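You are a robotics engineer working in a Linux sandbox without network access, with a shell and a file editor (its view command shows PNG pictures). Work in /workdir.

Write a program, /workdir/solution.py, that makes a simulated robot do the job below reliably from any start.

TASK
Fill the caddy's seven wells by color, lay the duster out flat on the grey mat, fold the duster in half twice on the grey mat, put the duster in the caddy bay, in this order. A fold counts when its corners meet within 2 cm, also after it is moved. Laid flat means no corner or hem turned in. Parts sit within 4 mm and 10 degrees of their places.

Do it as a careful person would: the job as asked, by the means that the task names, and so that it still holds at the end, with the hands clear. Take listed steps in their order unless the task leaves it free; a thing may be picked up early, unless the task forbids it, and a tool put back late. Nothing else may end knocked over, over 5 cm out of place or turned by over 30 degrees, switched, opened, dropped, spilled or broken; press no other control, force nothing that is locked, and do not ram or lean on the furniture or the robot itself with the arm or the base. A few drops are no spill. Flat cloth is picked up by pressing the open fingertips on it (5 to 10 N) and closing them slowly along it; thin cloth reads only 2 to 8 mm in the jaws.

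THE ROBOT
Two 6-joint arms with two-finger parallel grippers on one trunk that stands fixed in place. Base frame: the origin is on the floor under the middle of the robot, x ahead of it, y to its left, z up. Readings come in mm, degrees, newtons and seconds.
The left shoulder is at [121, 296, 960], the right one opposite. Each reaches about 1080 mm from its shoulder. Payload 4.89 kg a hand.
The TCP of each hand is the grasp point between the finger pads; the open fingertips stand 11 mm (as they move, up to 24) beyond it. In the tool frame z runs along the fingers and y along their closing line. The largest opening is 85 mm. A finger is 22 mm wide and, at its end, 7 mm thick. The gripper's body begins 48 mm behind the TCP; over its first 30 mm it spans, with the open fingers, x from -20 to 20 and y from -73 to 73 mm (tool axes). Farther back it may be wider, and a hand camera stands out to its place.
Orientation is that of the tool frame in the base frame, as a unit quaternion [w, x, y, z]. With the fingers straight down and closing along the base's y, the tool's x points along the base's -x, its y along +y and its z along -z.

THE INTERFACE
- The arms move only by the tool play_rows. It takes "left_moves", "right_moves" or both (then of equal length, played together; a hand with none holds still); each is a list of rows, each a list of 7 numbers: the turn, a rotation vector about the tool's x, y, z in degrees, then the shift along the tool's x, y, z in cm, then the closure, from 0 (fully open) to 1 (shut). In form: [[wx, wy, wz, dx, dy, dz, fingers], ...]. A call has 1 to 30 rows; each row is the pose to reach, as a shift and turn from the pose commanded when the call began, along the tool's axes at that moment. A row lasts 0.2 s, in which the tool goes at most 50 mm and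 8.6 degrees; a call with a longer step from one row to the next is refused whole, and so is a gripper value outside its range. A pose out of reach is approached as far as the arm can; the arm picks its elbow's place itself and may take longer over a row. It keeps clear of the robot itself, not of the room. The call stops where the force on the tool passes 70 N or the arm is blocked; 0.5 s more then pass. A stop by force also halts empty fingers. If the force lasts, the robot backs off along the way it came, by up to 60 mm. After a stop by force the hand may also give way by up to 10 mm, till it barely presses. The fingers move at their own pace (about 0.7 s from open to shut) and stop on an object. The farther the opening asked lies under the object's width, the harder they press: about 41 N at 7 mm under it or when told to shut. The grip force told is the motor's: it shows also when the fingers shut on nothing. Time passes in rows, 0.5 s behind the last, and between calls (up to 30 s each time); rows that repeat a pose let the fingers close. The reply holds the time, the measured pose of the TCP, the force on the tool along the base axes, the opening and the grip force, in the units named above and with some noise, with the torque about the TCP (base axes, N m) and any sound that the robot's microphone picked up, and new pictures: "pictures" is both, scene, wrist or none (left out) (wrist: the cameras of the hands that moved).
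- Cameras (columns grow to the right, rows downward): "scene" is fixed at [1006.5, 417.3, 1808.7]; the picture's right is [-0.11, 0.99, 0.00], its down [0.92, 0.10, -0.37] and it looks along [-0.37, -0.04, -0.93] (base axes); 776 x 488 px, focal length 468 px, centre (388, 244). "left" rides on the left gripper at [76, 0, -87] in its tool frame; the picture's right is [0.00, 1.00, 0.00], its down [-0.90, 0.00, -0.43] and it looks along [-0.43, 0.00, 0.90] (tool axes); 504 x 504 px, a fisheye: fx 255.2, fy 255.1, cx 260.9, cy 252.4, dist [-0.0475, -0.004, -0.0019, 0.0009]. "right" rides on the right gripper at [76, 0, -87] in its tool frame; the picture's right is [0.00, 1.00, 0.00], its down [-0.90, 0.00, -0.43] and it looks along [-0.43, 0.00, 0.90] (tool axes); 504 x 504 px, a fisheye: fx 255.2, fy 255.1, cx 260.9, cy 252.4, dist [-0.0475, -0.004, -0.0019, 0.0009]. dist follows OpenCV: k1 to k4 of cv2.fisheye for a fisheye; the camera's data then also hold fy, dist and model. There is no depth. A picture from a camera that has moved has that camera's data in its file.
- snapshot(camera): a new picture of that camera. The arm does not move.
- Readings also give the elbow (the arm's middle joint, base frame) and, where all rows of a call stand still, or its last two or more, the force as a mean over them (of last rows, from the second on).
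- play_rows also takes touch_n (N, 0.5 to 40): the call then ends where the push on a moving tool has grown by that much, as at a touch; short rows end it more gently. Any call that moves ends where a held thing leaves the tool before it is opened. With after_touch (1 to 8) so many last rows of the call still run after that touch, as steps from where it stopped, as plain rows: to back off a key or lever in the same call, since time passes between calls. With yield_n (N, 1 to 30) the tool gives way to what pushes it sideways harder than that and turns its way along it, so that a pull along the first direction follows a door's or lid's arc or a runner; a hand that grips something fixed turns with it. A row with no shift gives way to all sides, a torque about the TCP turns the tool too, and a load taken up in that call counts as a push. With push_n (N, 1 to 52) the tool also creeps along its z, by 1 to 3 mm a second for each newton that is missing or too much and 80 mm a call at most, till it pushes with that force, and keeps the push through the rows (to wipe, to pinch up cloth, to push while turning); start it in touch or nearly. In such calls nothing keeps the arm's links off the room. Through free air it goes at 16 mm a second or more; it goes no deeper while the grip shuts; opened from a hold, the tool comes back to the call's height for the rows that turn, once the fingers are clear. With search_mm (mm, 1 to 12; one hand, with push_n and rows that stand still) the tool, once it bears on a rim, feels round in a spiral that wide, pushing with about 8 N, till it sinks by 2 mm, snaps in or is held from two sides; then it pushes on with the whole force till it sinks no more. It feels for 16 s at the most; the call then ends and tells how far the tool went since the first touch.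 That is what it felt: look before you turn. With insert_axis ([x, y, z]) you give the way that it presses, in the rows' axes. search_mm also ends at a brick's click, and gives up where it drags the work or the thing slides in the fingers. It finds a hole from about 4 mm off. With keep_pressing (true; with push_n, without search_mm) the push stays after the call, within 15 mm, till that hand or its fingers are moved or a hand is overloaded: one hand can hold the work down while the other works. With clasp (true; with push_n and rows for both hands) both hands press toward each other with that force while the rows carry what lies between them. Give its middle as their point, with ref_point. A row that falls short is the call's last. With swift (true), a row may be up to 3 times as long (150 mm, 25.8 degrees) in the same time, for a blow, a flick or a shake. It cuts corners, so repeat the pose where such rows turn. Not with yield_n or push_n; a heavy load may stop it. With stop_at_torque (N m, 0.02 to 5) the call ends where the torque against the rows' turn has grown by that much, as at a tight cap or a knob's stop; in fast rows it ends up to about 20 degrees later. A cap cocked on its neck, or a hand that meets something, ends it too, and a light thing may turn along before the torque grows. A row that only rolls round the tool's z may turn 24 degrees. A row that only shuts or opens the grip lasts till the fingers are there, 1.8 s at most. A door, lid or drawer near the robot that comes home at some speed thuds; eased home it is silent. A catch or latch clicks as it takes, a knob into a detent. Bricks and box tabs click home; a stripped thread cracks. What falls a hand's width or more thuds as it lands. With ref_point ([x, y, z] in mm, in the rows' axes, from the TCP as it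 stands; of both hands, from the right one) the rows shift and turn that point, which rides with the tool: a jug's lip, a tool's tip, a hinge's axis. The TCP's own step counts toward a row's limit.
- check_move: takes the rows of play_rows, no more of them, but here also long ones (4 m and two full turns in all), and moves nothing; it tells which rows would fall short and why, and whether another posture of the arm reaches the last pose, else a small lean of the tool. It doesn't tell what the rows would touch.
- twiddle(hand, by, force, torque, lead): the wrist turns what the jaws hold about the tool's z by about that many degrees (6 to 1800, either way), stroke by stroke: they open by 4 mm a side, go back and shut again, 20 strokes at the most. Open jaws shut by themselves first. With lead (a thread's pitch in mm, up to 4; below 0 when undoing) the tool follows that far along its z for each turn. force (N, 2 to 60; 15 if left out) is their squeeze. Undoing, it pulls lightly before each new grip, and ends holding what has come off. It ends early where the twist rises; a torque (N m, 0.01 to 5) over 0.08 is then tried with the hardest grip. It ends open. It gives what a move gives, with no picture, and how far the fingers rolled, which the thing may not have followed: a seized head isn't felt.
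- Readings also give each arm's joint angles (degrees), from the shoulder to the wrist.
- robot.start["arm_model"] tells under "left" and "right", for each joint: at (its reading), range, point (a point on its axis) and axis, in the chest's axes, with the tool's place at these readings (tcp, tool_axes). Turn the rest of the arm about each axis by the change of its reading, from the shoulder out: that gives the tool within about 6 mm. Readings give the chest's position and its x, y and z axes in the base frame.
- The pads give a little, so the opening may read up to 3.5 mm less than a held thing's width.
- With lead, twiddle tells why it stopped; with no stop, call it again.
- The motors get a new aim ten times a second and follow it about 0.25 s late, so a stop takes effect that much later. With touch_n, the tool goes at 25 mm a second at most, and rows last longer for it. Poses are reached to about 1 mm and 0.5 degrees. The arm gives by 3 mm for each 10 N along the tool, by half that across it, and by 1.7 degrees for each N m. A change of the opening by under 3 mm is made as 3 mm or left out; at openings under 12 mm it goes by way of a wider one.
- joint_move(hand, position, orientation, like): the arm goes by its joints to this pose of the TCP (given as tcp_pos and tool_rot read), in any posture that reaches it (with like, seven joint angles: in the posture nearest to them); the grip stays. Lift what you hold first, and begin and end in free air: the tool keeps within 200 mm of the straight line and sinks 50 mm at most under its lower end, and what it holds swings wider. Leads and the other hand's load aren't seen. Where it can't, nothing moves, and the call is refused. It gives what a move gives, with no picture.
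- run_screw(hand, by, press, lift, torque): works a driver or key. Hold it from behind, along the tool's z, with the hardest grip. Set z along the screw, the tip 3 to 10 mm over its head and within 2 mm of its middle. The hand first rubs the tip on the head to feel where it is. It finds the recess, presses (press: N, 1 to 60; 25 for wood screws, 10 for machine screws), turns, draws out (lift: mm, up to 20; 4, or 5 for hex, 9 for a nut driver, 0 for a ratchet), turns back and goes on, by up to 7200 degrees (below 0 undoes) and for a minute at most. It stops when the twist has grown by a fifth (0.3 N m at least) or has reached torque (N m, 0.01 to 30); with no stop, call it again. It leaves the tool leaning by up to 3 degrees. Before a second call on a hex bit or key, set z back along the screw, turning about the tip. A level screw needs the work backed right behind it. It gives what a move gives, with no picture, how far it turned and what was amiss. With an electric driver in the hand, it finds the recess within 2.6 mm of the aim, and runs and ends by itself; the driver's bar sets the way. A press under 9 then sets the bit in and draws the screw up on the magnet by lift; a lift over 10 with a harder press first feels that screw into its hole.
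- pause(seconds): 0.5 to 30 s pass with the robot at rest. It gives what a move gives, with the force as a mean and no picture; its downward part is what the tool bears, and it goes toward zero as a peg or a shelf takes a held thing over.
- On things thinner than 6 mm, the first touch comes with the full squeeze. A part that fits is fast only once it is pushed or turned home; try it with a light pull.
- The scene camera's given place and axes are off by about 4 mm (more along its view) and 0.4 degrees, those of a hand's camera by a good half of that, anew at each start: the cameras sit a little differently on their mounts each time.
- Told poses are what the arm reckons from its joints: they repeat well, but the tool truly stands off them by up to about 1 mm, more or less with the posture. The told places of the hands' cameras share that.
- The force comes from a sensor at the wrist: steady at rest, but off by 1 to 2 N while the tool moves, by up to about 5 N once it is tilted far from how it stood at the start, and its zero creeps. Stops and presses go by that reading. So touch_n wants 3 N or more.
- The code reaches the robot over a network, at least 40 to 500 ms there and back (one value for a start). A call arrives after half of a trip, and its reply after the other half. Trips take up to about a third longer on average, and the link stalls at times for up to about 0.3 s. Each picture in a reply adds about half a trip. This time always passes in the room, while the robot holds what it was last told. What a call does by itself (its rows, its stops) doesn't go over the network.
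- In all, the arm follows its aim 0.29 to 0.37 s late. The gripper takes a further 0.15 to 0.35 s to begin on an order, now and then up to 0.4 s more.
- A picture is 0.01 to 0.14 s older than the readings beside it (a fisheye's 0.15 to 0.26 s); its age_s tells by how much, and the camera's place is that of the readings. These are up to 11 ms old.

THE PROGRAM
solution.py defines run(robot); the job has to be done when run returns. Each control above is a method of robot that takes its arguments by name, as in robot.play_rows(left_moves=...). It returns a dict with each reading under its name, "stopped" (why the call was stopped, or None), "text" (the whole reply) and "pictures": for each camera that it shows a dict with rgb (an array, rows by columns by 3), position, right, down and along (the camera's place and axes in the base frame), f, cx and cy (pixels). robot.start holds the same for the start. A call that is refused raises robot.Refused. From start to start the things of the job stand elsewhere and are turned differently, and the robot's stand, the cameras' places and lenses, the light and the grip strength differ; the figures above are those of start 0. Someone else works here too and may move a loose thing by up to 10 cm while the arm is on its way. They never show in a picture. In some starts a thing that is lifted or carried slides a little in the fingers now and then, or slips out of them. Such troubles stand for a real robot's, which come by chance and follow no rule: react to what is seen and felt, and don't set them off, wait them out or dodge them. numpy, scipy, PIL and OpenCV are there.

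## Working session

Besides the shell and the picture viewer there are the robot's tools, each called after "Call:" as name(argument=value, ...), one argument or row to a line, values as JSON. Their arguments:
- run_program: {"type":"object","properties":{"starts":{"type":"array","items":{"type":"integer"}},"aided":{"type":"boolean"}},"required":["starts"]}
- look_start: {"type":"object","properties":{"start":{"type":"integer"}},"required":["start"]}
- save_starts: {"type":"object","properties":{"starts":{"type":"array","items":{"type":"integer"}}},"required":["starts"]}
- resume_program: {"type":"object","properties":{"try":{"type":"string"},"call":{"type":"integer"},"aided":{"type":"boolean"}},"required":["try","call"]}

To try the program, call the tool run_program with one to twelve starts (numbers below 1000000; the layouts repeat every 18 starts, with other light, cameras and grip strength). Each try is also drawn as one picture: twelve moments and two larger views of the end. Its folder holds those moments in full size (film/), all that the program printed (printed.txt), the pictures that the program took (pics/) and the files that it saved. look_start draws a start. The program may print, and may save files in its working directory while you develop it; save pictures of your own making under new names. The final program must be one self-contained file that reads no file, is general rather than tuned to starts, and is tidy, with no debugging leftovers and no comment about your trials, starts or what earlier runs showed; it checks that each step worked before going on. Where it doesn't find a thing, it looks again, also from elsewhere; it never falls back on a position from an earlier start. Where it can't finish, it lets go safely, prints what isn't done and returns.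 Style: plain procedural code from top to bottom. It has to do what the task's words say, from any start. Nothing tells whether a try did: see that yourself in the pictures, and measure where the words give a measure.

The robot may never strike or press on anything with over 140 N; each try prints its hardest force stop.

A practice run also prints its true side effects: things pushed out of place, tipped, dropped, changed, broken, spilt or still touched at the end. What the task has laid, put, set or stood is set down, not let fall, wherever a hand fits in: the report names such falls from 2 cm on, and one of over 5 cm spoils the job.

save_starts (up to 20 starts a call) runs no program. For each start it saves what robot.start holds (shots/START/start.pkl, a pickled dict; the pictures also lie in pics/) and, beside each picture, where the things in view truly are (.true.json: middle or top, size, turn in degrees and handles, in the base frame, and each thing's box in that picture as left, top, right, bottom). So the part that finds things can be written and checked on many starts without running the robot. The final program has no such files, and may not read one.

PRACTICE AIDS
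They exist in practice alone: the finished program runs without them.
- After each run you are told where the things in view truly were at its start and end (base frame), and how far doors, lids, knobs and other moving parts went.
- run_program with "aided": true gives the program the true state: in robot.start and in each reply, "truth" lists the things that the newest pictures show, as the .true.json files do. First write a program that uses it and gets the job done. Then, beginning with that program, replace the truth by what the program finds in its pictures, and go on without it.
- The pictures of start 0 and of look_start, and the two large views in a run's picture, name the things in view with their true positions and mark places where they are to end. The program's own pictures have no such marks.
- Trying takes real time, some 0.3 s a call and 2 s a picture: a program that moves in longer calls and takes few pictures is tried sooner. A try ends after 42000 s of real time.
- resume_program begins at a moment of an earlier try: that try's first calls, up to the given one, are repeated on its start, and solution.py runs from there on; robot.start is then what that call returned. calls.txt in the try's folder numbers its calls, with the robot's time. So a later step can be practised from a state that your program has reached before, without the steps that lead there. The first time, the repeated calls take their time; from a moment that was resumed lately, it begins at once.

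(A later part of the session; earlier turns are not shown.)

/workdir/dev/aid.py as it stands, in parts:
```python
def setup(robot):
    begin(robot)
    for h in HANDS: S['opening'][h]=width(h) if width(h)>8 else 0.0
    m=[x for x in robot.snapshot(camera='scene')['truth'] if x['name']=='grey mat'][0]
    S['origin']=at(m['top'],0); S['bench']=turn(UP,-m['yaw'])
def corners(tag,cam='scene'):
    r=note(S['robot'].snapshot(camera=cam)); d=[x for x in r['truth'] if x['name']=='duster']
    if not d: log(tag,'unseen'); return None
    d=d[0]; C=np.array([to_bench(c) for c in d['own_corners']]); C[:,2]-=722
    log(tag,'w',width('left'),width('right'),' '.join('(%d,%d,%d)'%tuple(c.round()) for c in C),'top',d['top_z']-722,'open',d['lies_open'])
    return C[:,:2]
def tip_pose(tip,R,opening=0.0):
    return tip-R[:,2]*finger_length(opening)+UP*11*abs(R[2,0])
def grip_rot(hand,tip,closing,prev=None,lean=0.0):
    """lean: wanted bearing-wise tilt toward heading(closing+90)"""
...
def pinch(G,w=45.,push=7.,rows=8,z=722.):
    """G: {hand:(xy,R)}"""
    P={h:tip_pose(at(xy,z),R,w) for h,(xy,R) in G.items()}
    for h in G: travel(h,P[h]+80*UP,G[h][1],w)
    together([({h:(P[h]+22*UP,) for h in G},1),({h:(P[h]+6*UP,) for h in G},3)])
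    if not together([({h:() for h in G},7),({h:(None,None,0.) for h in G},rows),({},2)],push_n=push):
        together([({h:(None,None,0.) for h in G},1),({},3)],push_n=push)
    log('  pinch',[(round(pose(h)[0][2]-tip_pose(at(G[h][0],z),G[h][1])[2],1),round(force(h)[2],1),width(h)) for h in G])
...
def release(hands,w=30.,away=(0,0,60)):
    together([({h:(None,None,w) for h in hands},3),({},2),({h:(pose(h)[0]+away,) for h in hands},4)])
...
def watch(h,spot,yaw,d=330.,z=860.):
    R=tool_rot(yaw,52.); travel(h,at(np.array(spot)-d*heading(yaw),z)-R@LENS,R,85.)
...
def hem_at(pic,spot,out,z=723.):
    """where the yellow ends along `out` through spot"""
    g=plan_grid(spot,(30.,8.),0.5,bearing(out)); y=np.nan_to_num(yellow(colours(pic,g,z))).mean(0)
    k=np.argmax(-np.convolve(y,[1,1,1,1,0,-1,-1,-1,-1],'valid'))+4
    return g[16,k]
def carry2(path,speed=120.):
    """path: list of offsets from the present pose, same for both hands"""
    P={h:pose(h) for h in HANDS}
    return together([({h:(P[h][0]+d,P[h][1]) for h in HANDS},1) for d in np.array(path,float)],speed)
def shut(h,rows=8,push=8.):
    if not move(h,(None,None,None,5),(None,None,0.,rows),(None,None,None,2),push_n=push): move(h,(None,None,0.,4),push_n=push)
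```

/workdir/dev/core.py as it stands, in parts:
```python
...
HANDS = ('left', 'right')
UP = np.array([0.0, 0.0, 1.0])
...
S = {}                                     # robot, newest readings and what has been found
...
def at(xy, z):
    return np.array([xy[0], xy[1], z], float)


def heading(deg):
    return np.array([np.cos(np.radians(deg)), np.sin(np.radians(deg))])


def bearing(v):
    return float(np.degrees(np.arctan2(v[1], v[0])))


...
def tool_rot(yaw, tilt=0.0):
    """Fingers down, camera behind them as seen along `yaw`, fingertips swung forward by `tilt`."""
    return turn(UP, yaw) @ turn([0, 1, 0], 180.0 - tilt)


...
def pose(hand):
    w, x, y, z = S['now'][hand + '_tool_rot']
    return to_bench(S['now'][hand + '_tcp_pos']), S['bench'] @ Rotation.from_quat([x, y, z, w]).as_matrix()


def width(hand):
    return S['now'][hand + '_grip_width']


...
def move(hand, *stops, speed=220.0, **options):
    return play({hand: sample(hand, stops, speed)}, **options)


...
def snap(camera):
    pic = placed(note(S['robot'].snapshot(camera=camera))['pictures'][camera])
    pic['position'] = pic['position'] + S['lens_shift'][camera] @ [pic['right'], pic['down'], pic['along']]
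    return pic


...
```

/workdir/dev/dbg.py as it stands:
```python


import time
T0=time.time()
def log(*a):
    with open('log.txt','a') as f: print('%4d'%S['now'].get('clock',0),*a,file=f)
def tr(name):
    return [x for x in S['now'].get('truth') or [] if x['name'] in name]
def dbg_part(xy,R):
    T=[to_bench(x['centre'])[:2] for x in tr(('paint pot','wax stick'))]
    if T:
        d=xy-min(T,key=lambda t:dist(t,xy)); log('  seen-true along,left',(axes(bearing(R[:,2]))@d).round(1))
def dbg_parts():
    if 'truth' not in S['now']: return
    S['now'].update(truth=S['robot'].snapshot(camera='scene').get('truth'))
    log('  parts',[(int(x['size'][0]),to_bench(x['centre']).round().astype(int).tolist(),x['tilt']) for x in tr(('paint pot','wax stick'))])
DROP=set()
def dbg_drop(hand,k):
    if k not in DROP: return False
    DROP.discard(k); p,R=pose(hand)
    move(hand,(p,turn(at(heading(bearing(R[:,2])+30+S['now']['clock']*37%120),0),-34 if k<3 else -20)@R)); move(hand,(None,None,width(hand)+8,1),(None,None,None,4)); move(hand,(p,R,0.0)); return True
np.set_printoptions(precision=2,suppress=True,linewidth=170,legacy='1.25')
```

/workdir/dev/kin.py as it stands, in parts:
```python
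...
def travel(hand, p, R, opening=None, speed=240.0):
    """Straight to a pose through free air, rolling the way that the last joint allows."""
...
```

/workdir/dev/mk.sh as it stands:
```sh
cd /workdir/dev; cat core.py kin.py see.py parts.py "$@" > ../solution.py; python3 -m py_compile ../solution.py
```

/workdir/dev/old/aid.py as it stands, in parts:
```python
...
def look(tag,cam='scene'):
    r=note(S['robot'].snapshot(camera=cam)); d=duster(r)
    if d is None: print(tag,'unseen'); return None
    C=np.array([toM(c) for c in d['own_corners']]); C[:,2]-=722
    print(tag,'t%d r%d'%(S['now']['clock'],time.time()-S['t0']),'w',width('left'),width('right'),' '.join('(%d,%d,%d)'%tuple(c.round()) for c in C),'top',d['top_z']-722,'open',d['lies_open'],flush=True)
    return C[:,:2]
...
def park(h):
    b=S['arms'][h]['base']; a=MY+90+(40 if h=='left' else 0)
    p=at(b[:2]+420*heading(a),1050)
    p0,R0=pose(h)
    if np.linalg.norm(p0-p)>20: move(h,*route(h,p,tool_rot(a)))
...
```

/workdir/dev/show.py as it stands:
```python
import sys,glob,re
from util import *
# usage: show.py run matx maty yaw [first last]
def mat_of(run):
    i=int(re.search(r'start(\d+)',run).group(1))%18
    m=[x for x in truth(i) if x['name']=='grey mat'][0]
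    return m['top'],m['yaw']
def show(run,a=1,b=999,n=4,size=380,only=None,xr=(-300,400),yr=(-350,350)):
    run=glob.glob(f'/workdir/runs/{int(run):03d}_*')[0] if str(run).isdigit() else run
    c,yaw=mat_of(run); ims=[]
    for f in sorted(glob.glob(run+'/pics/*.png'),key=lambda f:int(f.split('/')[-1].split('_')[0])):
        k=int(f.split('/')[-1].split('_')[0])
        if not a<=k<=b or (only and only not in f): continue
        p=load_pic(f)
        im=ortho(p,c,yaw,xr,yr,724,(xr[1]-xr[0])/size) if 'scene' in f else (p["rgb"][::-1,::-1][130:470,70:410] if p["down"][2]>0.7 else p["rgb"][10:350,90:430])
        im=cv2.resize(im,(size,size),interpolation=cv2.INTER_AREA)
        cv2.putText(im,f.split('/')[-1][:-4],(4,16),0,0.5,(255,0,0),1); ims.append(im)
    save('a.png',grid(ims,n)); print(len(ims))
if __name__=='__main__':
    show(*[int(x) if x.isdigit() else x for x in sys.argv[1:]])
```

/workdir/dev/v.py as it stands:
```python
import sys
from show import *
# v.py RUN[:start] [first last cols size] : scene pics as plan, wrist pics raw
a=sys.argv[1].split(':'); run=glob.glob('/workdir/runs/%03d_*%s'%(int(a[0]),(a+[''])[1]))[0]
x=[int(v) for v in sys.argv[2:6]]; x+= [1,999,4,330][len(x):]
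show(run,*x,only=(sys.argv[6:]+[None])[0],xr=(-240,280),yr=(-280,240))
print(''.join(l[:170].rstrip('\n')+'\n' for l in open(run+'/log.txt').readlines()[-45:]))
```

View /workdir/my/a.png

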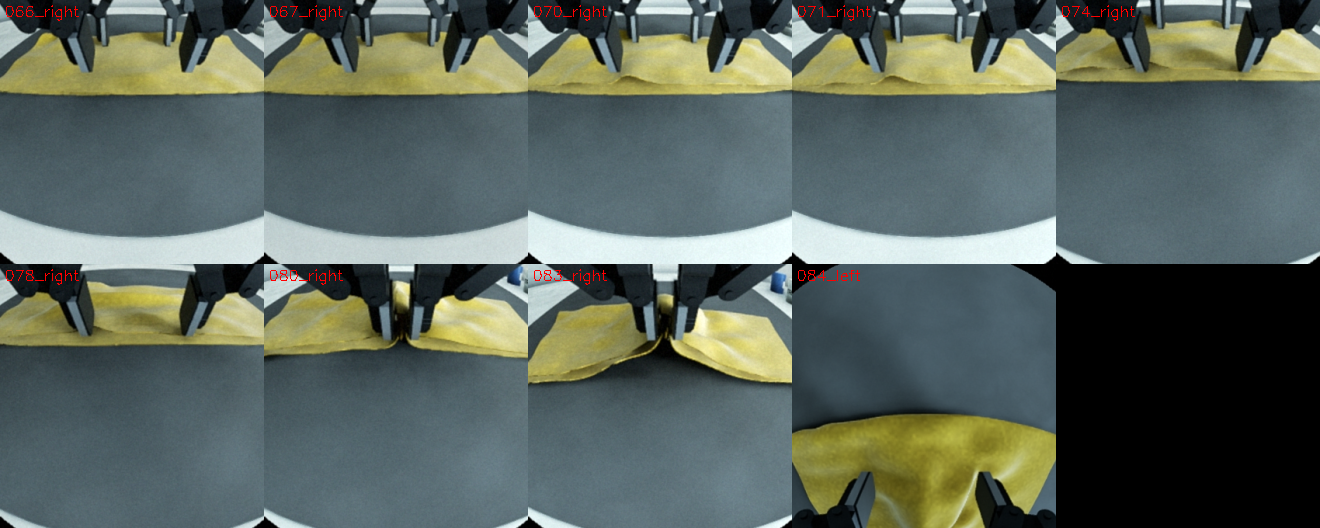

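```bash
cd /workdir/dev; cat > e1.py <<'EOF'


def run(robot):
    setup(robot)
    S['opening']['right']=0.
    f=heading(91.); O=np.array([-2.6,34.5]); h='right'; g='left'
    Ro=tool_rot(bearing(f)+180,0.)
    move(h,(pose(h)[0]-20*UP,))
    O=hem_at(look(g),O,f,730.); log(O)
    pinch({g:(O-f*12,Ro)},40.,8.)
    corners('pinched',h)
    move(g,(pose(g)[0]+10*UP,))
    carry2([(0,0,40)]); corners('50',h); snap(g)
    carry2([(-50,-10,50)]); corners('100',h)
    carry2([(-50,-10,65)]); corners('165',h); snap('left')
    carry2([(30,0,-40),(170,0,-150)]); corners('down',h)
    release(HANDS)
    for h in HANDS[::-1]: park(h)
    corners('end')
EOF
sh mk.sh dbg.py aid.py e1.py
```

```text
(no output)
```

Call:
resume_program(
  try="042_start3",
  call=62,
  aided=true,
)

```text
start 3: the program ran to its end; ended at 180 s after 23 calls; force stops 0; side effects: none; picture: runs/043_start3/film.png
truly, at the start (base frame, mm): paint pot middle [931.0, -249.0, 746.0], turned -151.0 degrees; paint pot middle [926.0, -325.0, 746.0], turned 73.0 degrees; paint pot middle [1018.0, -252.0, 746.0], turned 13.0 degrees; wax stick middle [869.0, -263.0, 745.0], turned -116.0 degrees; wax stick middle [827.0, -264.0, 745.0], turned -18.0 degrees; wax stick middle [1026.0, -364.0, 745.0], turned 45.0 degrees; wax stick middle [830.0, -346.0, 745.0], turned -105.0 degrees; duster middle [654.0, -272.0, 735.0], its own corners [[638.0, -208.0, 721.0], [557.0, -256.0, 721.0], [773.0, -309.0, 721.0], [727.0, -180.0, 722.0]], 32% lying open; grey mat top [798.0, 25.0, 722.0], turned -90.0 degrees; caddy bay top [686.0, -483.0, 726.0], turned -90.0 degrees; touch-up caddy middle [748.0, -483.0, 738.0], turned -90.0 degrees
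truly, at the end (base frame, mm): paint pot middle [931.0, -249.0, 746.0], turned -151.0 degrees; paint pot middle [926.0, -325.0, 746.0], turned 73.0 degrees; paint pot middle [1018.0, -252.0, 746.0], turned 13.0 degrees; wax stick middle [869.0, -263.0, 745.0], turned -116.0 degrees; wax stick middle [827.0, -264.0, 745.0], turned -18.0 degrees; wax stick middle [1026.0, -364.0, 745.0], turned 45.0 degrees; wax stick middle [830.0, -346.0, 745.0], turned -105.0 degrees; duster middle [768.0, 26.0, 734.0], its own corners [[686.0, 92.0, 723.0], [674.0, 42.0, 723.0], [768.0, 48.0, 723.0], [791.0, 132.0, 726.0]], 30% lying open; grey mat top [798.0, 25.0, 722.0], turned -90.0 degrees; caddy bay top [686.0, -483.0, 726.0], turned -90.0 degrees; touch-up caddy middle [748.0, -483.0, 738.0], turned -90.0 degrees
```

```bash
cd /workdir/dev; python3 v.py 43 86 999 5 264; tail -3 ../runs/043_start3/calls.txt | tr '\n' ' '
```

```text
10
 146 [-2.66 38.  ]
 156   pinch [(1.6, 8.6, 7.6)]
 156 pinched w 7.6 10.1 (-126,-114,1) (112,-114,4) (122,-123,5) (-120,-126,8) top 34.0 open 0.4
 158 50 w 2.1 10.1 (-117,-109,2) (99,-114,5) (120,-118,7) (-117,-120,7) top 70.0 open 0.41
 160 100 w 2.1 10.1 (-118,-116,4) (6,-123,2) (68,-93,7) (-116,-121,6) top 117.0 open 0.29
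 162 165 w 2.1 10.1 (-95,-121,35) (-92,-129,51) (-24,-31,3) (-134,-58,7) top 182.0 open 0.15
 166 down w 2.1 10.1 (-63,-111,1) (-17,-124,1) (-23,-30,1) (-106,-7,2) top 37.0 open 0.28
 179 end w 30.0 29.6 (-67,-112,1) (-17,-124,1) (-23,-30,1) (-107,-7,4) top 36.0 open 0.3

83 173.1 s play_rows 84 179.8 s play_rows 85 180.0 s snapshot 
```

View /workdir/my/a.png

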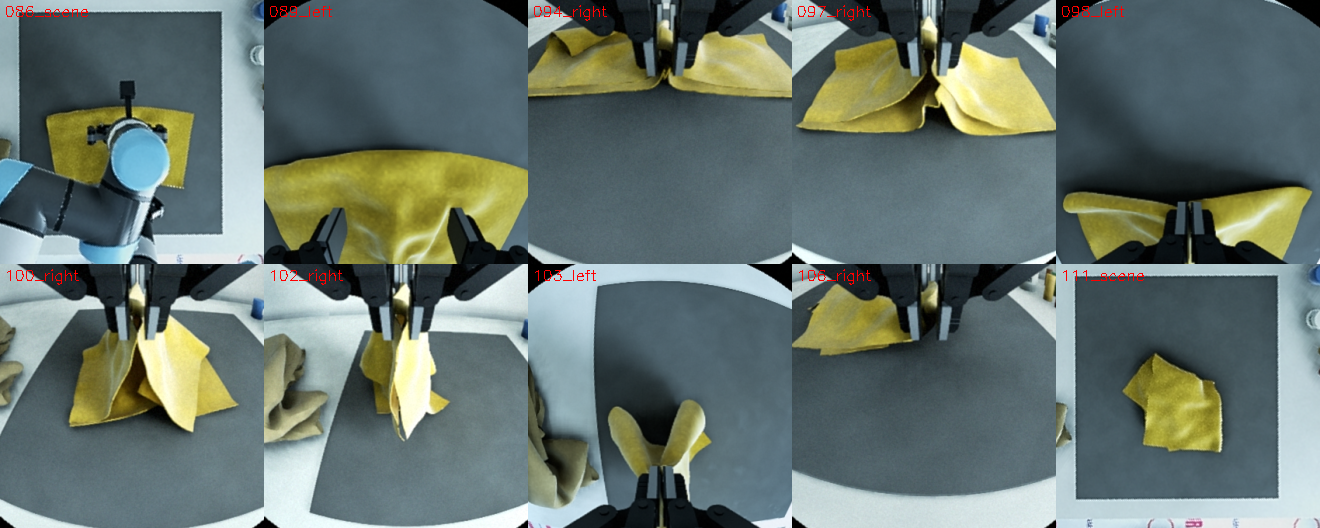

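```bash
cd /workdir/dev; cat > e1.py <<'EOF'


def run(robot):
    setup(robot)
    h='right'; g='left'
    watch(g,(40,-90),70.)
    O=hem_at(snap('scene'),np.array([85.,-20.]),heading(50.),730.); log(O)
    d=heading(48.); P=O-d*22
    R=grip_rot(h,at(P,722),48+90.)
    pinch({h:(P,R)},36.,8.)
    corners('pinched',g)
    tip=lambda s,z:(tip_pose(at(P+d*s,722+z),R),R)
    move(h,tip(-10,60),tip(-40,120),speed=80); corners('120',g)
    move(h,tip(-100,220),speed=80); corners('220',g)
    move(h,tip(-110,190),tip(-60,110),speed=80); corners('110',g)
    move(h,tip(0,45),tip(20,14),speed=80); corners('down',g)
    release([h]); corners('rel',g); park(h); corners('end')
EOF
sh mk.sh dbg.py aid.py e1.py
```

```text
(no output)
```

Call:
resume_program(
  try="040_start3",
  call=68,
  aided=true,
)

```text
start 3: the program ran to its end; ended at 208 s after 19 calls; force stops 0; side effects: none; picture: runs/044_start3/film.png
truly, at the start (base frame, mm): paint pot middle [931.0, -249.0, 746.0], turned -151.0 degrees; paint pot middle [926.0, -325.0, 746.0], turned 73.0 degrees; paint pot middle [1018.0, -252.0, 746.0], turned 13.0 degrees; wax stick middle [869.0, -263.0, 745.0], turned -116.0 degrees; wax stick middle [827.0, -264.0, 745.0], turned -18.0 degrees; wax stick middle [1026.0, -364.0, 745.0], turned 45.0 degrees; wax stick middle [830.0, -346.0, 745.0], turned -105.0 degrees; duster middle [654.0, -272.0, 735.0], its own corners [[638.0, -208.0, 721.0], [557.0, -256.0, 721.0], [773.0, -309.0, 721.0], [727.0, -180.0, 722.0]], 32% lying open; grey mat top [798.0, 25.0, 722.0], turned -90.0 degrees; caddy bay top [686.0, -483.0, 726.0], turned -90.0 degrees; touch-up caddy middle [748.0, -483.0, 738.0], turned -90.0 degrees
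truly, at the end (base frame, mm): paint pot middle [931.0, -249.0, 746.0], turned -151.0 degrees; paint pot middle [926.0, -325.0, 746.0], turned 73.0 degrees; paint pot middle [1018.0, -252.0, 746.0], turned 13.0 degrees; wax stick middle [869.0, -263.0, 745.0], turned -116.0 degrees; wax stick middle [827.0, -264.0, 745.0], turned -18.0 degrees; wax stick middle [1026.0, -364.0, 745.0], turned 45.0 degrees; wax stick middle [830.0, -346.0, 745.0], turned -105.0 degrees; duster middle [739.0, -29.0, 733.0], its own corners [[648.0, 7.0, 723.0], [670.0, -21.0, 723.0], [708.0, 8.0, 726.0], [696.0, 61.0, 730.0]], 24% lying open; grey mat top [798.0, 25.0, 722.0], turned -90.0 degrees; caddy bay top [686.0, -483.0, 726.0], turned -90.0 degrees; work shorts middle [768.0, 380.0, 746.0], its own corners (two of the hem, then the upper outer ends) [[845.0, 352.0, 721.0], [668.0, 344.0, 721.0], [779.0, 384.0, 741.0], [789.0, 355.0, 748.0]], the middle of its top edge [840.0, 339.0, 744.0], 21% lying open; touch-up caddy middle [748.0, -483.0, 738.0], turned -90.0 degrees
```

```bash
cd /workdir/dev; python3 v.py 44 94 999 4 330; tail -1 ../runs/044_start3/calls.txt | tr '\n' ' '
```

```text
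10
 173 [ 90.14 -13.87]
 189   pinch [(2.9, 7.5, 4.8)]
 189 pinched w 85.1 4.8 (-30,-164,3) (-17,-149,1) (-42,-156,1) (-42,-155,11) top 35.0 open 0.24
 192 120 w 85.1 2.1 (14,-154,1) (-2,-131,1) (-31,-136,1) (-32,-131,12) top 133.0 open 0.17
 195 220 w 85.1 2.1 (-18,-158,87) (47,-125,48) (18,-82,20) (-10,-90,29) top 237.0 open 0.15
 198 110 w 85.1 2.1 (13,-146,3) (45,-128,3) (17,-90,4) (-23,-106,5) top 128.0 open 0.16
 200 down w 85.1 2.1 (17,-152,1) (46,-128,1) (17,-90,3) (-35,-102,8) top 34.0 open 0.23
 204 rel w 85.1 29.6 (18,-150,1) (46,-128,1) (17,-90,4) (-36,-102,8) top 37.0 open 0.24
 208 end w 85.1 29.6 (18,-150,1) (46,-128,1) (17,-90,4) (-36,-102,8) top 37.0 open 0.24

87 208.3 s snapshot 
```

View /workdir/my/a.png

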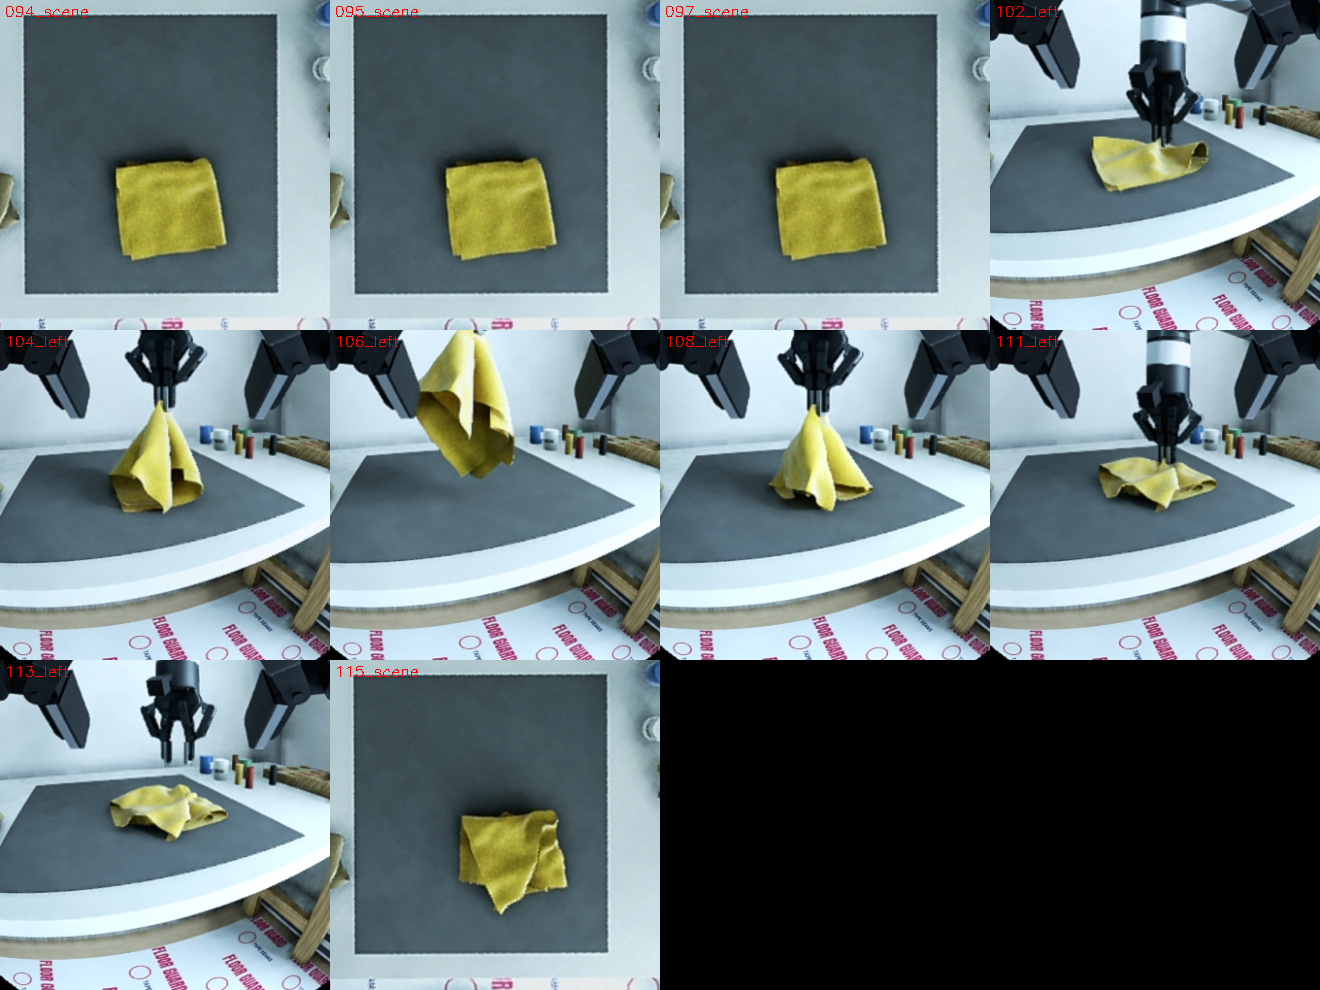

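```bash
cd /workdir/dev; cat > e1.py <<'EOF'


def run(robot):
    setup(robot)
    f=heading(91.); O=np.array([-2.6,34.5]); h='right'; g='left'
    Ro=tool_rot(bearing(f)+180,0.)
    S['opening'][h]=0.
    for k in range(3):
        if width(h)<5: break
        move(h,(None,None,24.,2),(pose(h)[0]+[3,0,0],None,24.,3),push_n=8.); snap(h)
        shut(h,4)
        move(h,(pose(h)[0]+10*UP,None,None,2),(None,None,None,3)); corners('again',h)
        move(h,(pose(h)[0]-10*UP,None,None,2))
    move(h,(pose(h)[0]+10*UP,None,None,2))
    O=hem_at(look(g),O,f,730.); log(O)
    pinch({g:(O-f*12,Ro)},40.,8.)
    corners('pinched',h)
    move(g,(pose(g)[0]+10*UP,))
    carry2([(0,0,40)]); corners('50',h)
    carry2([(-50,-10,50)])
    carry2([(-50,-10,65)]); corners('165',h)
    carry2([(30,0,-40),(170,0,-150)]); corners('down',h)
    release(HANDS)
    for h in HANDS[::-1]: park(h)
    corners('end')
EOF
sh mk.sh dbg.py aid.py e1.py
```

```text
(no output)
```

Call:
resume_program(
  try="042_start3",
  call=59,
  aided=true,
)

```text
start 3: the program ran to its end; ended at 184 s after 26 calls; force stops 0; side effects: none; picture: runs/045_start3/film.png
truly, at the start (base frame, mm): paint pot middle [931.0, -249.0, 746.0], turned -151.0 degrees; paint pot middle [926.0, -325.0, 746.0], turned 73.0 degrees; paint pot middle [1018.0, -252.0, 746.0], turned 13.0 degrees; wax stick middle [869.0, -263.0, 745.0], turned -116.0 degrees; wax stick middle [827.0, -264.0, 745.0], turned -18.0 degrees; wax stick middle [1026.0, -364.0, 745.0], turned 45.0 degrees; wax stick middle [830.0, -346.0, 745.0], turned -105.0 degrees; duster middle [654.0, -272.0, 735.0], its own corners [[638.0, -208.0, 721.0], [557.0, -256.0, 721.0], [773.0, -309.0, 721.0], [727.0, -180.0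, 722.0]], 32% lying open; grey mat top [798.0, 25.0, 722.0], turned -90.0 degrees; caddy bay top [686.0, -483.0, 726.0], turned -90.0 degrees; touch-up caddy middle [748.0, -483.0, 738.0], turned -90.0 degrees
truly, at the end (base frame, mm): paint pot middle [931.0, -249.0, 746.0], turned -151.0 degrees; paint pot middle [926.0, -325.0, 746.0], turned 73.0 degrees; paint pot middle [1018.0, -252.0, 746.0], turned 13.0 degrees; wax stick middle [869.0, -263.0, 745.0], turned -116.0 degrees; wax stick middle [827.0, -264.0, 745.0], turned -18.0 degrees; wax stick middle [1026.0, -364.0, 745.0], turned 45.0 degrees; wax stick middle [830.0, -346.0, 745.0], turned -105.0 degrees; duster middle [729.0, 4.0, 729.0], its own corners [[650.0, 68.0, 725.0], [647.0, 18.0, 723.0], [648.0, 62.0, 723.0], [650.0, 67.0, 724.0]], 26% lying open; grey mat top [798.0, 25.0, 722.0], turned -90.0 degrees; caddy bay top [686.0, -483.0, 726.0], turned -90.0 degrees; touch-up caddy middle [748.0, -483.0, 738.0], turned -90.0 degrees
```

```bash
cd /workdir/dev; python3 v.py 45 82 999 5 264; tail -1 ../runs/045_start3/calls.txt | tr '\n' ' '
```

```text
9
 149 again w 69.9 2.9 (-111,-132,2) (111,-121,5) (123,-126,6) (-110,-136,1) top 36.0 open 0.45
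 152 [-2.62 35.5 ]
 161   pinch [(1.6, 7.4, 7.6)]
 161 pinched w 7.6 2.9 (-112,-129,2) (111,-115,5) (123,-122,7) (-111,-134,1) top 35.0 open 0.43
 164 50 w 2.1 2.9 (-102,-128,1) (95,-120,7) (112,-122,8) (-100,-133,1) top 73.0 open 0.39
 167 165 w 2.1 2.9 (-109,-138,47) (-71,-156,90) (-86,-146,42) (-111,-137,41) top 189.0 open 0.12
 170 down w 2.5 2.9 (-42,-148,2) (8,-151,1) (-37,-150,1) (-42,-148,1) top 39.0 open 0.24
 183 end w 30.4 30.0 (-43,-148,3) (7,-151,1) (-37,-150,1) (-42,-148,2) top 32.0 open 0.26

85 184.0 s snapshot 
```

View /workdir/my/a.png

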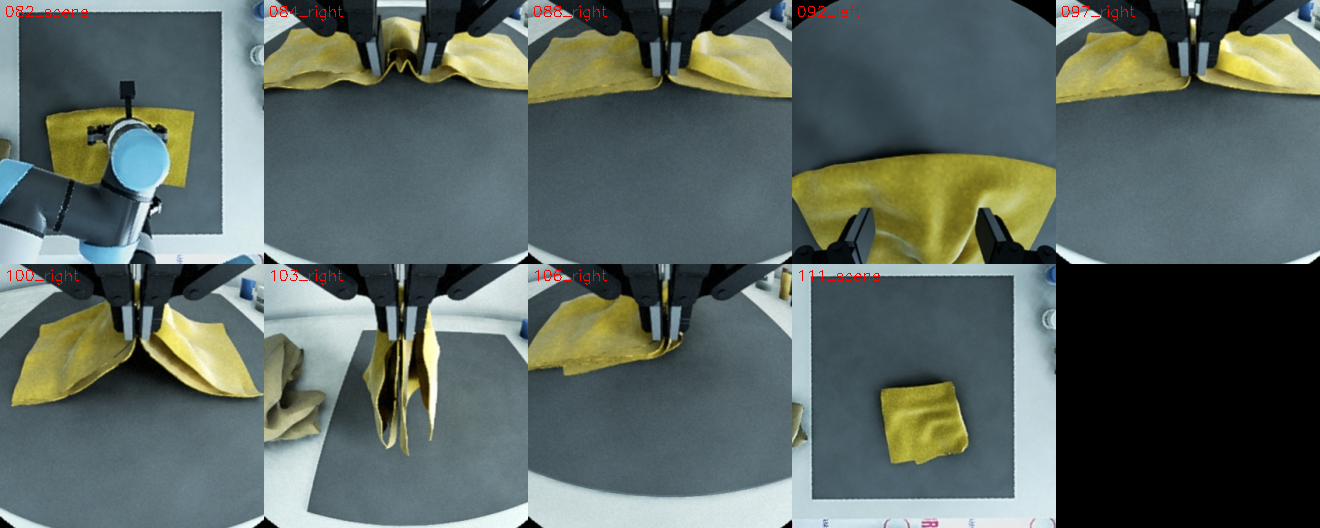

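```bash
cd /workdir/dev; cat > e1.py <<'EOF'


def run(robot):
    setup(robot)
    h='right'; g='left'
    C=corners('start'); c=(C[1]+C[2])/2+[2,0]; d=heading(136.)
    watch(g,c,30.)
    R=tool_rot(136.,0.); P=tip_pose(at(c+d*25,722),R,82.)
    travel(h,P+60*UP,R,82.); move(h,(P+20*UP,),(P+5*UP,None,None,3)); move(h,(None,None,None,6),push_n=4.); snap(h)
    log(pose(h)[0]-P)
    for w in (60,40,20,0):
        move(h,(None,None,w,4),(None,None,None,2),push_n=4.); corners(w,h)
    p=pose(h)[0]; move(h,(p+at(d*10,50),R,None,4),(None,None,None,2)); corners('up',h); snap(g)
    move(h,(p+at(d*50,130),R,None,4),(None,None,None,2)); corners('up',g)
EOF
sh mk.sh dbg.py aid.py e1.py
```

```text
(no output)
```

Call:
resume_program(
  try="035_start3",
  call=40,
  aided=true,
)

```text
start 3: the program ran to its end; ended at 145 s after 20 calls; force stops 0; side effects: tu cloth is still touched; picture: runs/046_start3/film.png
truly, at the start (base frame, mm): paint pot middle [931.0, -249.0, 746.0], turned -151.0 degrees; paint pot middle [926.0, -325.0, 746.0], turned 73.0 degrees; paint pot middle [1018.0, -252.0, 746.0], turned 13.0 degrees; wax stick middle [869.0, -263.0, 745.0], turned -116.0 degrees; wax stick middle [827.0, -264.0, 745.0], turned -18.0 degrees; wax stick middle [1026.0, -364.0, 745.0], turned 45.0 degrees; wax stick middle [830.0, -346.0, 745.0], turned -105.0 degrees; duster middle [654.0, -272.0, 735.0], its own corners [[638.0, -208.0, 721.0], [557.0, -256.0, 721.0], [773.0, -309.0, 721.0], [727.0, -180.0, 722.0]], 32% lying open; grey mat top [798.0, 25.0, 722.0], turned -90.0 degrees; caddy bay top [686.0, -483.0, 726.0], turned -90.0 degrees; touch-up caddy middle [748.0, -483.0, 738.0], turned -90.0 degrees
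truly, at the end (base frame, mm): paint pot middle [931.0, -249.0, 746.0], turned -151.0 degrees; paint pot middle [926.0, -325.0, 746.0], turned 73.0 degrees; paint pot middle [1018.0, -252.0, 746.0], turned 13.0 degrees; wax stick middle [869.0, -263.0, 745.0], turned -116.0 degrees; wax stick middle [827.0, -264.0, 745.0], turned -18.0 degrees; wax stick middle [1026.0, -364.0, 745.0], turned 45.0 degrees; wax stick middle [830.0, -346.0, 745.0], turned -105.0 degrees; duster middle [767.0, 22.0, 778.0], its own corners [[666.0, 117.0, 723.0], [737.0, -83.0, 884.0], [736.0, -84.0, 875.0], [671.0, 119.0, 723.0]], 34% lying open; grey mat top [798.0, 25.0, 722.0], turned -90.0 degrees; caddy bay top [686.0, -483.0, 726.0], turned -90.0 degrees; work shorts middle [768.0, 380.0, 746.0], its own corners (two of the hem, then the upper outer ends) [[845.0, 352.0, 721.0], [668.0, 344.0, 721.0], [779.0, 384.0, 741.0], [789.0, 355.0, 748.0]], the middle of its top edge [840.0, 339.0, 744.0], 21% lying open; touch-up caddy middle [748.0, -483.0, 738.0], turned -90.0 degrees
```

```bash
cd /workdir/dev; python3 v.py 46 60 999 4 330; tail -1 ../runs/046_start3/calls.txt | tr '\n' ' '
```

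```text
9
 112 start w 29.6 46.0 (-149,-112,1) (146,-104,4) (152,-105,4) (-146,-111,1) top 16.0 open 0.5
 123 [0.08 0.43 1.06]
 126 60 w 85.1 60.8 (-142,-118,1) (150,-98,13) (153,-98,14) (-138,-117,1) top 17.0 open 0.49
 129 40 w 85.1 40.1 (-136,-121,1) (147,-94,27) (149,-91,26) (-134,-119,1) top 27.0 open 0.47
 132 20 w 85.1 19.2 (-127,-126,1) (142,-94,32) (145,-91,28) (-126,-123,1) top 32.0 open 0.45
 139 0 w 85.1 4.4 (-118,-131,1) (144,-96,33) (146,-97,23) (-119,-127,1) top 33.0 open 0.43
 142 up w 85.1 2.9 (-116,-132,1) (137,-89,81) (138,-90,72) (-118,-127,1) top 81.0 open 0.42
 144 up w 85.1 2.9 (-92,-132,1) (108,-61,162) (109,-62,153) (-94,-127,1) top 162.0 open 0.34

60 144.7 s snapshot 
```

View /workdir/my/a.png

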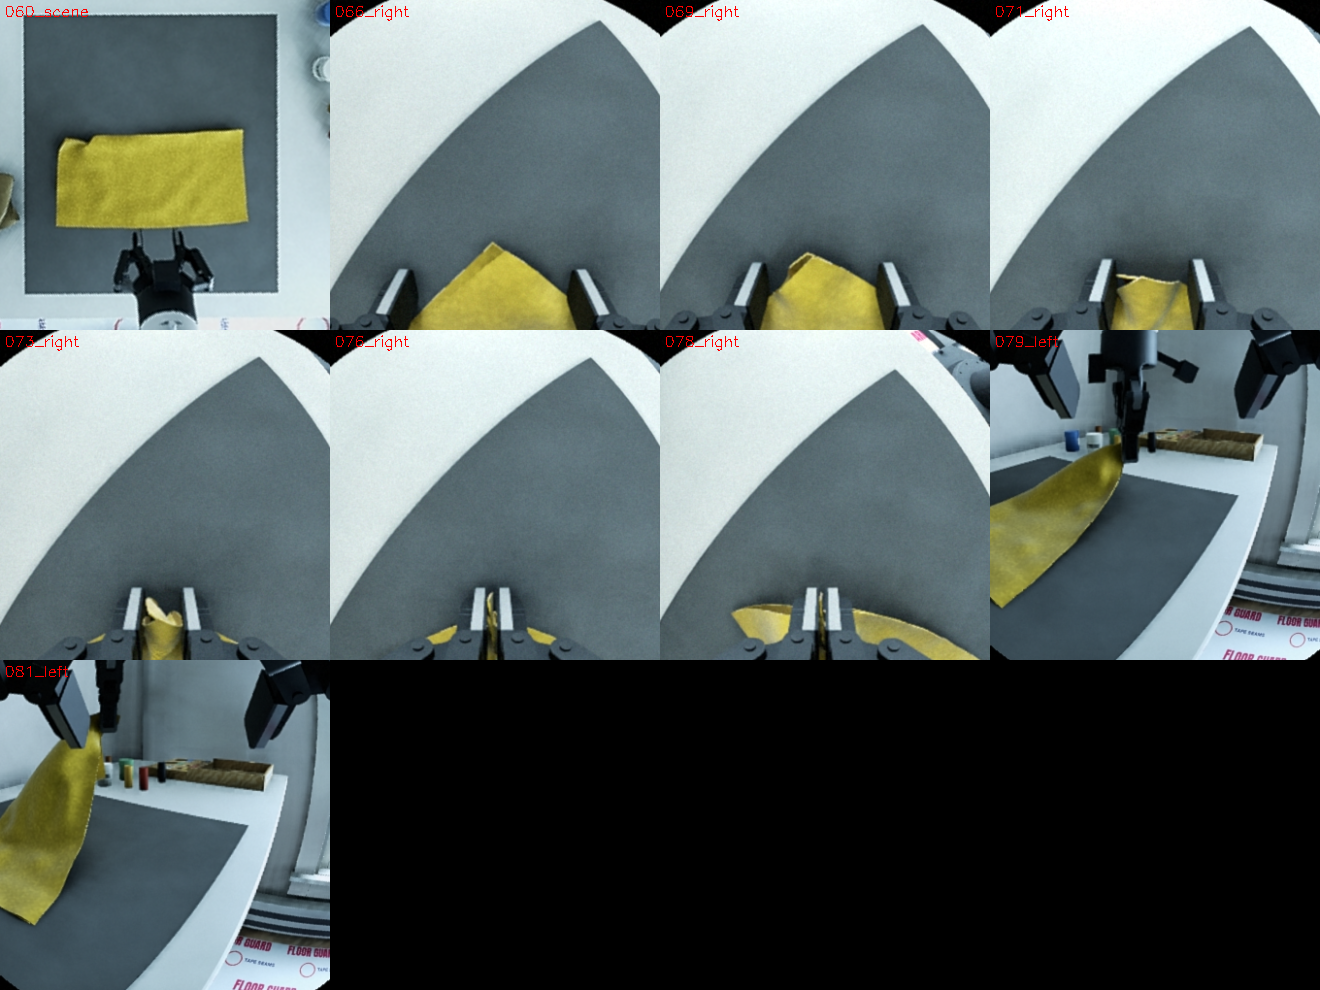

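```bash
cd /workdir/dev; cat > e1.py <<'EOF'


def run(robot):
    setup(robot)
    f=heading(91.); N=np.array([0.9,-117.]); O=np.array([-2.6,34.5]); h='right'; g='left'
    R=tool_rot(bearing(f),30.)
    Ro=tool_rot(bearing(f)+180,0.)
    travel(h,tip_pose(at(N,722+25),R,56),R,56.)
    P=tip_pose(at(O-f*40,722),Ro,80)
    travel(g,P+50*UP,Ro,80.); move(g,(P+20*UP,),(P+6*UP,None,None,3)); move(g,(None,None,None,6),push_n=5.)
    move(g,(pose(g)[0]+at(f*13,0),None,None,5),(None,None,None,2),push_n=5.)
    corners('slid',h); N=hem_at(snap(h),N,-f); log(N)
    Pn=tip_pose(at(N+f*(6+9.5),722),R,56.)
    move(h,(Pn+15*UP,R,56.),(Pn+6*UP,R,56.,3)); move(h,(None,None,None,6),push_n=8.)
    move(g,(P+at(-f*10,70),))
    corners('back',h)
    shut(h,10); corners('N shut',h)
    p=pose(h)[0]
    for z in (20,60,85,105):
        move(h,(p+at(f*(135-np.sqrt(135**2-z*z))*0.5,z),R,None,3),(None,None,None,2)); corners(z,h); snap(g)
EOF
sh mk.sh dbg.py aid.py e1.py
```

```text
(no output)
```

Call:
resume_program(
  try="035_start3",
  call=40,
  aided=true,
)

```text
start 3: the program ran to its end; ended at 154 s after 27 calls; force stops 0; side effects: tu cloth is still touched; picture: runs/047_start3/film.png
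truly, at the start (base frame, mm): paint pot middle [931.0, -249.0, 746.0], turned -151.0 degrees; paint pot middle [926.0, -325.0, 746.0], turned 73.0 degrees; paint pot middle [1018.0, -252.0, 746.0], turned 13.0 degrees; wax stick middle [869.0, -263.0, 745.0], turned -116.0 degrees; wax stick middle [827.0, -264.0, 745.0], turned -18.0 degrees; wax stick middle [1026.0, -364.0, 745.0], turned 45.0 degrees; wax stick middle [830.0, -346.0, 745.0], turned -105.0 degrees; duster middle [654.0, -272.0, 735.0], its own corners [[638.0, -208.0, 721.0], [557.0, -256.0, 721.0], [773.0, -309.0, 721.0], [727.0, -180.0, 722.0]], 32% lying open; grey mat top [798.0, 25.0, 722.0], turned -90.0 degrees; caddy bay top [686.0, -483.0, 726.0], turned -90.0 degrees; touch-up caddy middle [748.0, -483.0, 738.0], turned -90.0 degrees
truly, at the end (base frame, mm): paint pot middle [931.0, -249.0, 746.0], turned -151.0 degrees; paint pot middle [926.0, -325.0, 746.0], turned 73.0 degrees; paint pot middle [1018.0, -252.0, 746.0], turned 13.0 degrees; wax stick middle [869.0, -263.0, 745.0], turned -116.0 degrees; wax stick middle [827.0, -264.0, 745.0], turned -18.0 degrees; wax stick middle [1026.0, -364.0, 745.0], turned 45.0 degrees; wax stick middle [830.0, -346.0, 745.0], turned -105.0 degrees; duster middle [748.0, 26.0, 756.0], its own corners [[659.0, 90.0, 726.0], [665.0, -35.0, 734.0], [658.0, -49.0, 732.0], [655.0, 87.0, 727.0]], 36% lying open; grey mat top [798.0, 25.0, 722.0], turned -90.0 degrees; caddy bay top [686.0, -483.0, 726.0], turned -90.0 degrees; work shorts middle [768.0, 380.0, 746.0], its own corners (two of the hem, then the upper outer ends) [[845.0, 352.0, 721.0], [668.0, 344.0, 721.0], [779.0, 384.0, 741.0], [789.0, 355.0, 748.0]], the middle of its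 top edge [840.0, 339.0, 744.0], 21% lying open
```

```bash
cd /workdir/dev; python3 v.py 47 66 999 6 220; tail -14 ../runs/047_start3/calls.txt | tr '\n' ' '
```

```text
12
 128 slid w 79.6 56.0 (-144,-106,2) (142,-97,4) (152,-105,5) (-146,-111,2) top 38.0 open 0.49
 128 [   0.88 -116.  ]
 134 SHORT stopped in row 2 (left hand): the held thing left the tool; the comman []
 134 back w 80.8 56.4 (-144,-106,2) (141,-97,3) (152,-105,5) (-146,-111,2) top 15.0 open 0.5
 145 N shut w 80.8 2.9 (-116,-128,1) (111,-123,3) (117,-132,5) (-115,-133,1) top 27.0 open 0.46
 147 20 w 80.8 2.9 (-115,-129,2) (110,-123,5) (117,-132,8) (-113,-134,1) top 42.0 open 0.45
 149 60 w 80.8 2.9 (-91,-138,1) (85,-132,6) (96,-139,8) (-88,-142,1) top 87.0 open 0.41
 151 85 w 80.8 2.9 (-65,-139,4) (60,-133,12) (74,-140,10) (-62,-143,5) top 112.0 open 0.36
 153 SHORT  ['d out of reach, approached as far as the arm can: row 1 (row 1: the arm would meet the other arm; short by 8.0 mm and 0.0 degrees)']
 153 105 w 80.8 2.9 (-65,-139,4) (60,-133,12) (73,-140,10) (-62,-143,5) top 111.0 open 0.36

54 145.1 s play_rows 55 145.2 s snapshot 56 147.1 s play_rows 57 147.3 s snapshot 58 147.5 s snapshot 59 149.4 s play_rows 60 149.6 s snapshot 61 149.8 s snapshot 62 151.7 s play_rows 63 151.9 s snapshot 64 152.1 s snapshot 65 153.2 s play_rows 66 153.3 s snapshot 67 153.6 s snapshot 
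```

View /workdir/my/a.png

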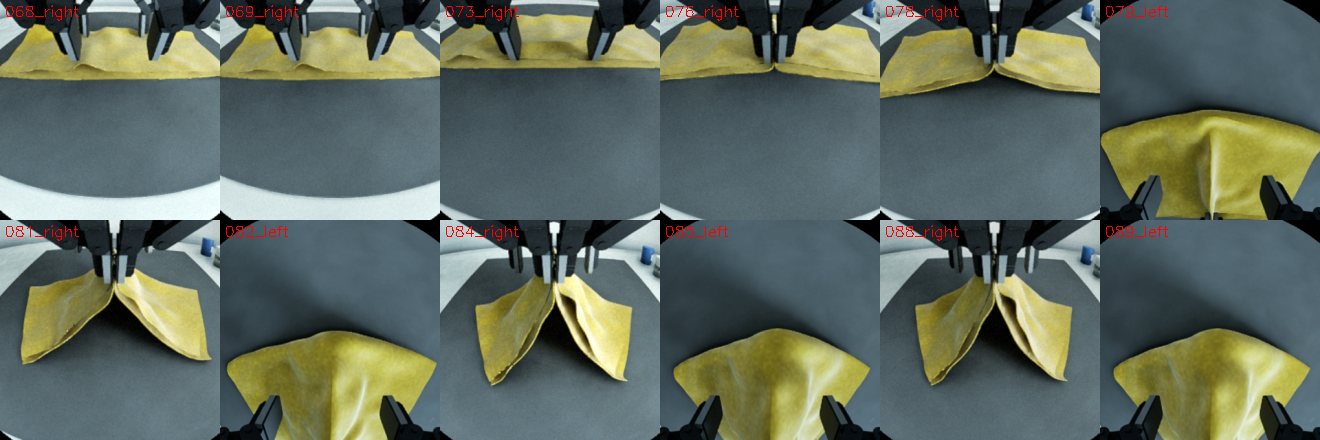

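```bash
cd /workdir/dev; cat > e1.py <<'EOF'


def run(robot):
    setup(robot)
    f=heading(91.); O=np.array([-2.6,34.5]); h='right'; g='left'
    Ro=tool_rot(bearing(f)+180,0.)
    O=hem_at(look(g),O,f,735.); log(O,pose(h)[0])
    P=tip_pose(at(O-f*16,722),Ro,50.)
    move(g,(P+60*UP,Ro,50.),(P+6*UP,None,None,6)); snap(g)
    move(g,(None,None,0.,8),(None,None,None,4)); corners('O shut',g)
    move(g,(at(pose(g)[0],P[2]+85),)); corners('85',h)
    carry2([(-30,-5,20)])
    carry2([(-70,-10,60)]); corners('165',h); snap(g)
    carry2([(30,0,-40),(170,0,-150)]); corners('down',h)
    release(HANDS)
    for h in HANDS[::-1]: park(h)
    corners('end')
EOF
sh mk.sh dbg.py aid.py e1.py
```

```text
(no output)
```

Call:
resume_program(
  try="047_start3",
  call=64,
  aided=true,
)

```text
start 3: the program ran to its end; ended at 216 s after 19 calls; force stops 0; side effects: none; picture: runs/048_start3/film.png
truly, at the start (base frame, mm): paint pot middle [931.0, -249.0, 746.0], turned -151.0 degrees; paint pot middle [926.0, -325.0, 746.0], turned 73.0 degrees; paint pot middle [1018.0, -252.0, 746.0], turned 13.0 degrees; wax stick middle [869.0, -263.0, 745.0], turned -116.0 degrees; wax stick middle [827.0, -264.0, 745.0], turned -18.0 degrees; wax stick middle [1026.0, -364.0, 745.0], turned 45.0 degrees; wax stick middle [830.0, -346.0, 745.0], turned -105.0 degrees; duster middle [654.0, -272.0, 735.0], its own corners [[638.0, -208.0, 721.0], [557.0, -256.0, 721.0], [773.0, -309.0, 721.0], [727.0, -180.0, 722.0]], 32% lying open; grey mat top [798.0, 25.0, 722.0], turned -90.0 degrees; caddy bay top [686.0, -483.0, 726.0], turned -90.0 degrees; touch-up caddy middle [748.0, -483.0, 738.0], turned -90.0 degrees
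truly, at the end (base frame, mm): paint pot middle [931.0, -249.0, 746.0], turned -151.0 degrees; paint pot middle [926.0, -325.0, 746.0], turned 73.0 degrees; paint pot middle [1018.0, -252.0, 746.0], turned 13.0 degrees; wax stick middle [869.0, -263.0, 745.0], turned -116.0 degrees; wax stick middle [827.0, -264.0, 745.0], turned -18.0 degrees; wax stick middle [1026.0, -364.0, 745.0], turned 45.0 degrees; wax stick middle [830.0, -346.0, 745.0], turned -105.0 degrees; duster middle [750.0, -10.0, 736.0], its own corners [[686.0, 73.0, 723.0], [718.0, 21.0, 724.0], [707.0, 59.0, 723.0], [682.0, 71.0, 723.0]], 22% lying open; grey mat top [798.0, 25.0, 722.0], turned -90.0 degrees; caddy bay top [686.0, -483.0, 726.0], turned -90.0 degrees; touch-up caddy middle [748.0, -483.0, 738.0], turned -90.0 degrees
```

```bash
cd /workdir/dev; python3 v.py 48 87 999 4 264; tail -1 ../runs/048_start3/calls.txt | tr '\n' ' '
```

```text
9
 153 [-2.65 37.5 ] [ -0.3 -91.8 834.4]
 155 SHORT  ['d out of reach, approached as far as the arm can: row 7 (row 7: the arm would meet the other arm; short by 6.0 mm and 0.0 degrees)']
 193 O shut w 2.5 2.9 (-67,-137,6) (64,-132,16) (77,-137,11) (-66,-141,6) top 111.0 open 0.3
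 195 85 w 2.5 2.9 (-65,-88,1) (69,-66,0) (38,-100,6) (-64,-91,5) top 137.0 open 0.17
 198 165 w 2.5 2.9 (-137,-80,62) (-65,-77,63) (-91,-97,52) (-129,-93,55) top 217.0 open 0.11
 201 down w 2.5 2.9 (-46,-111,1) (4,-80,2) (-33,-91,1) (-46,-117,1) top 66.0 open 0.2
 215 end w 30.4 29.6 (-48,-112,1) (4,-80,2) (-34,-91,1) (-46,-116,1) top 54.0 open 0.22

83 215.9 s snapshot 
```

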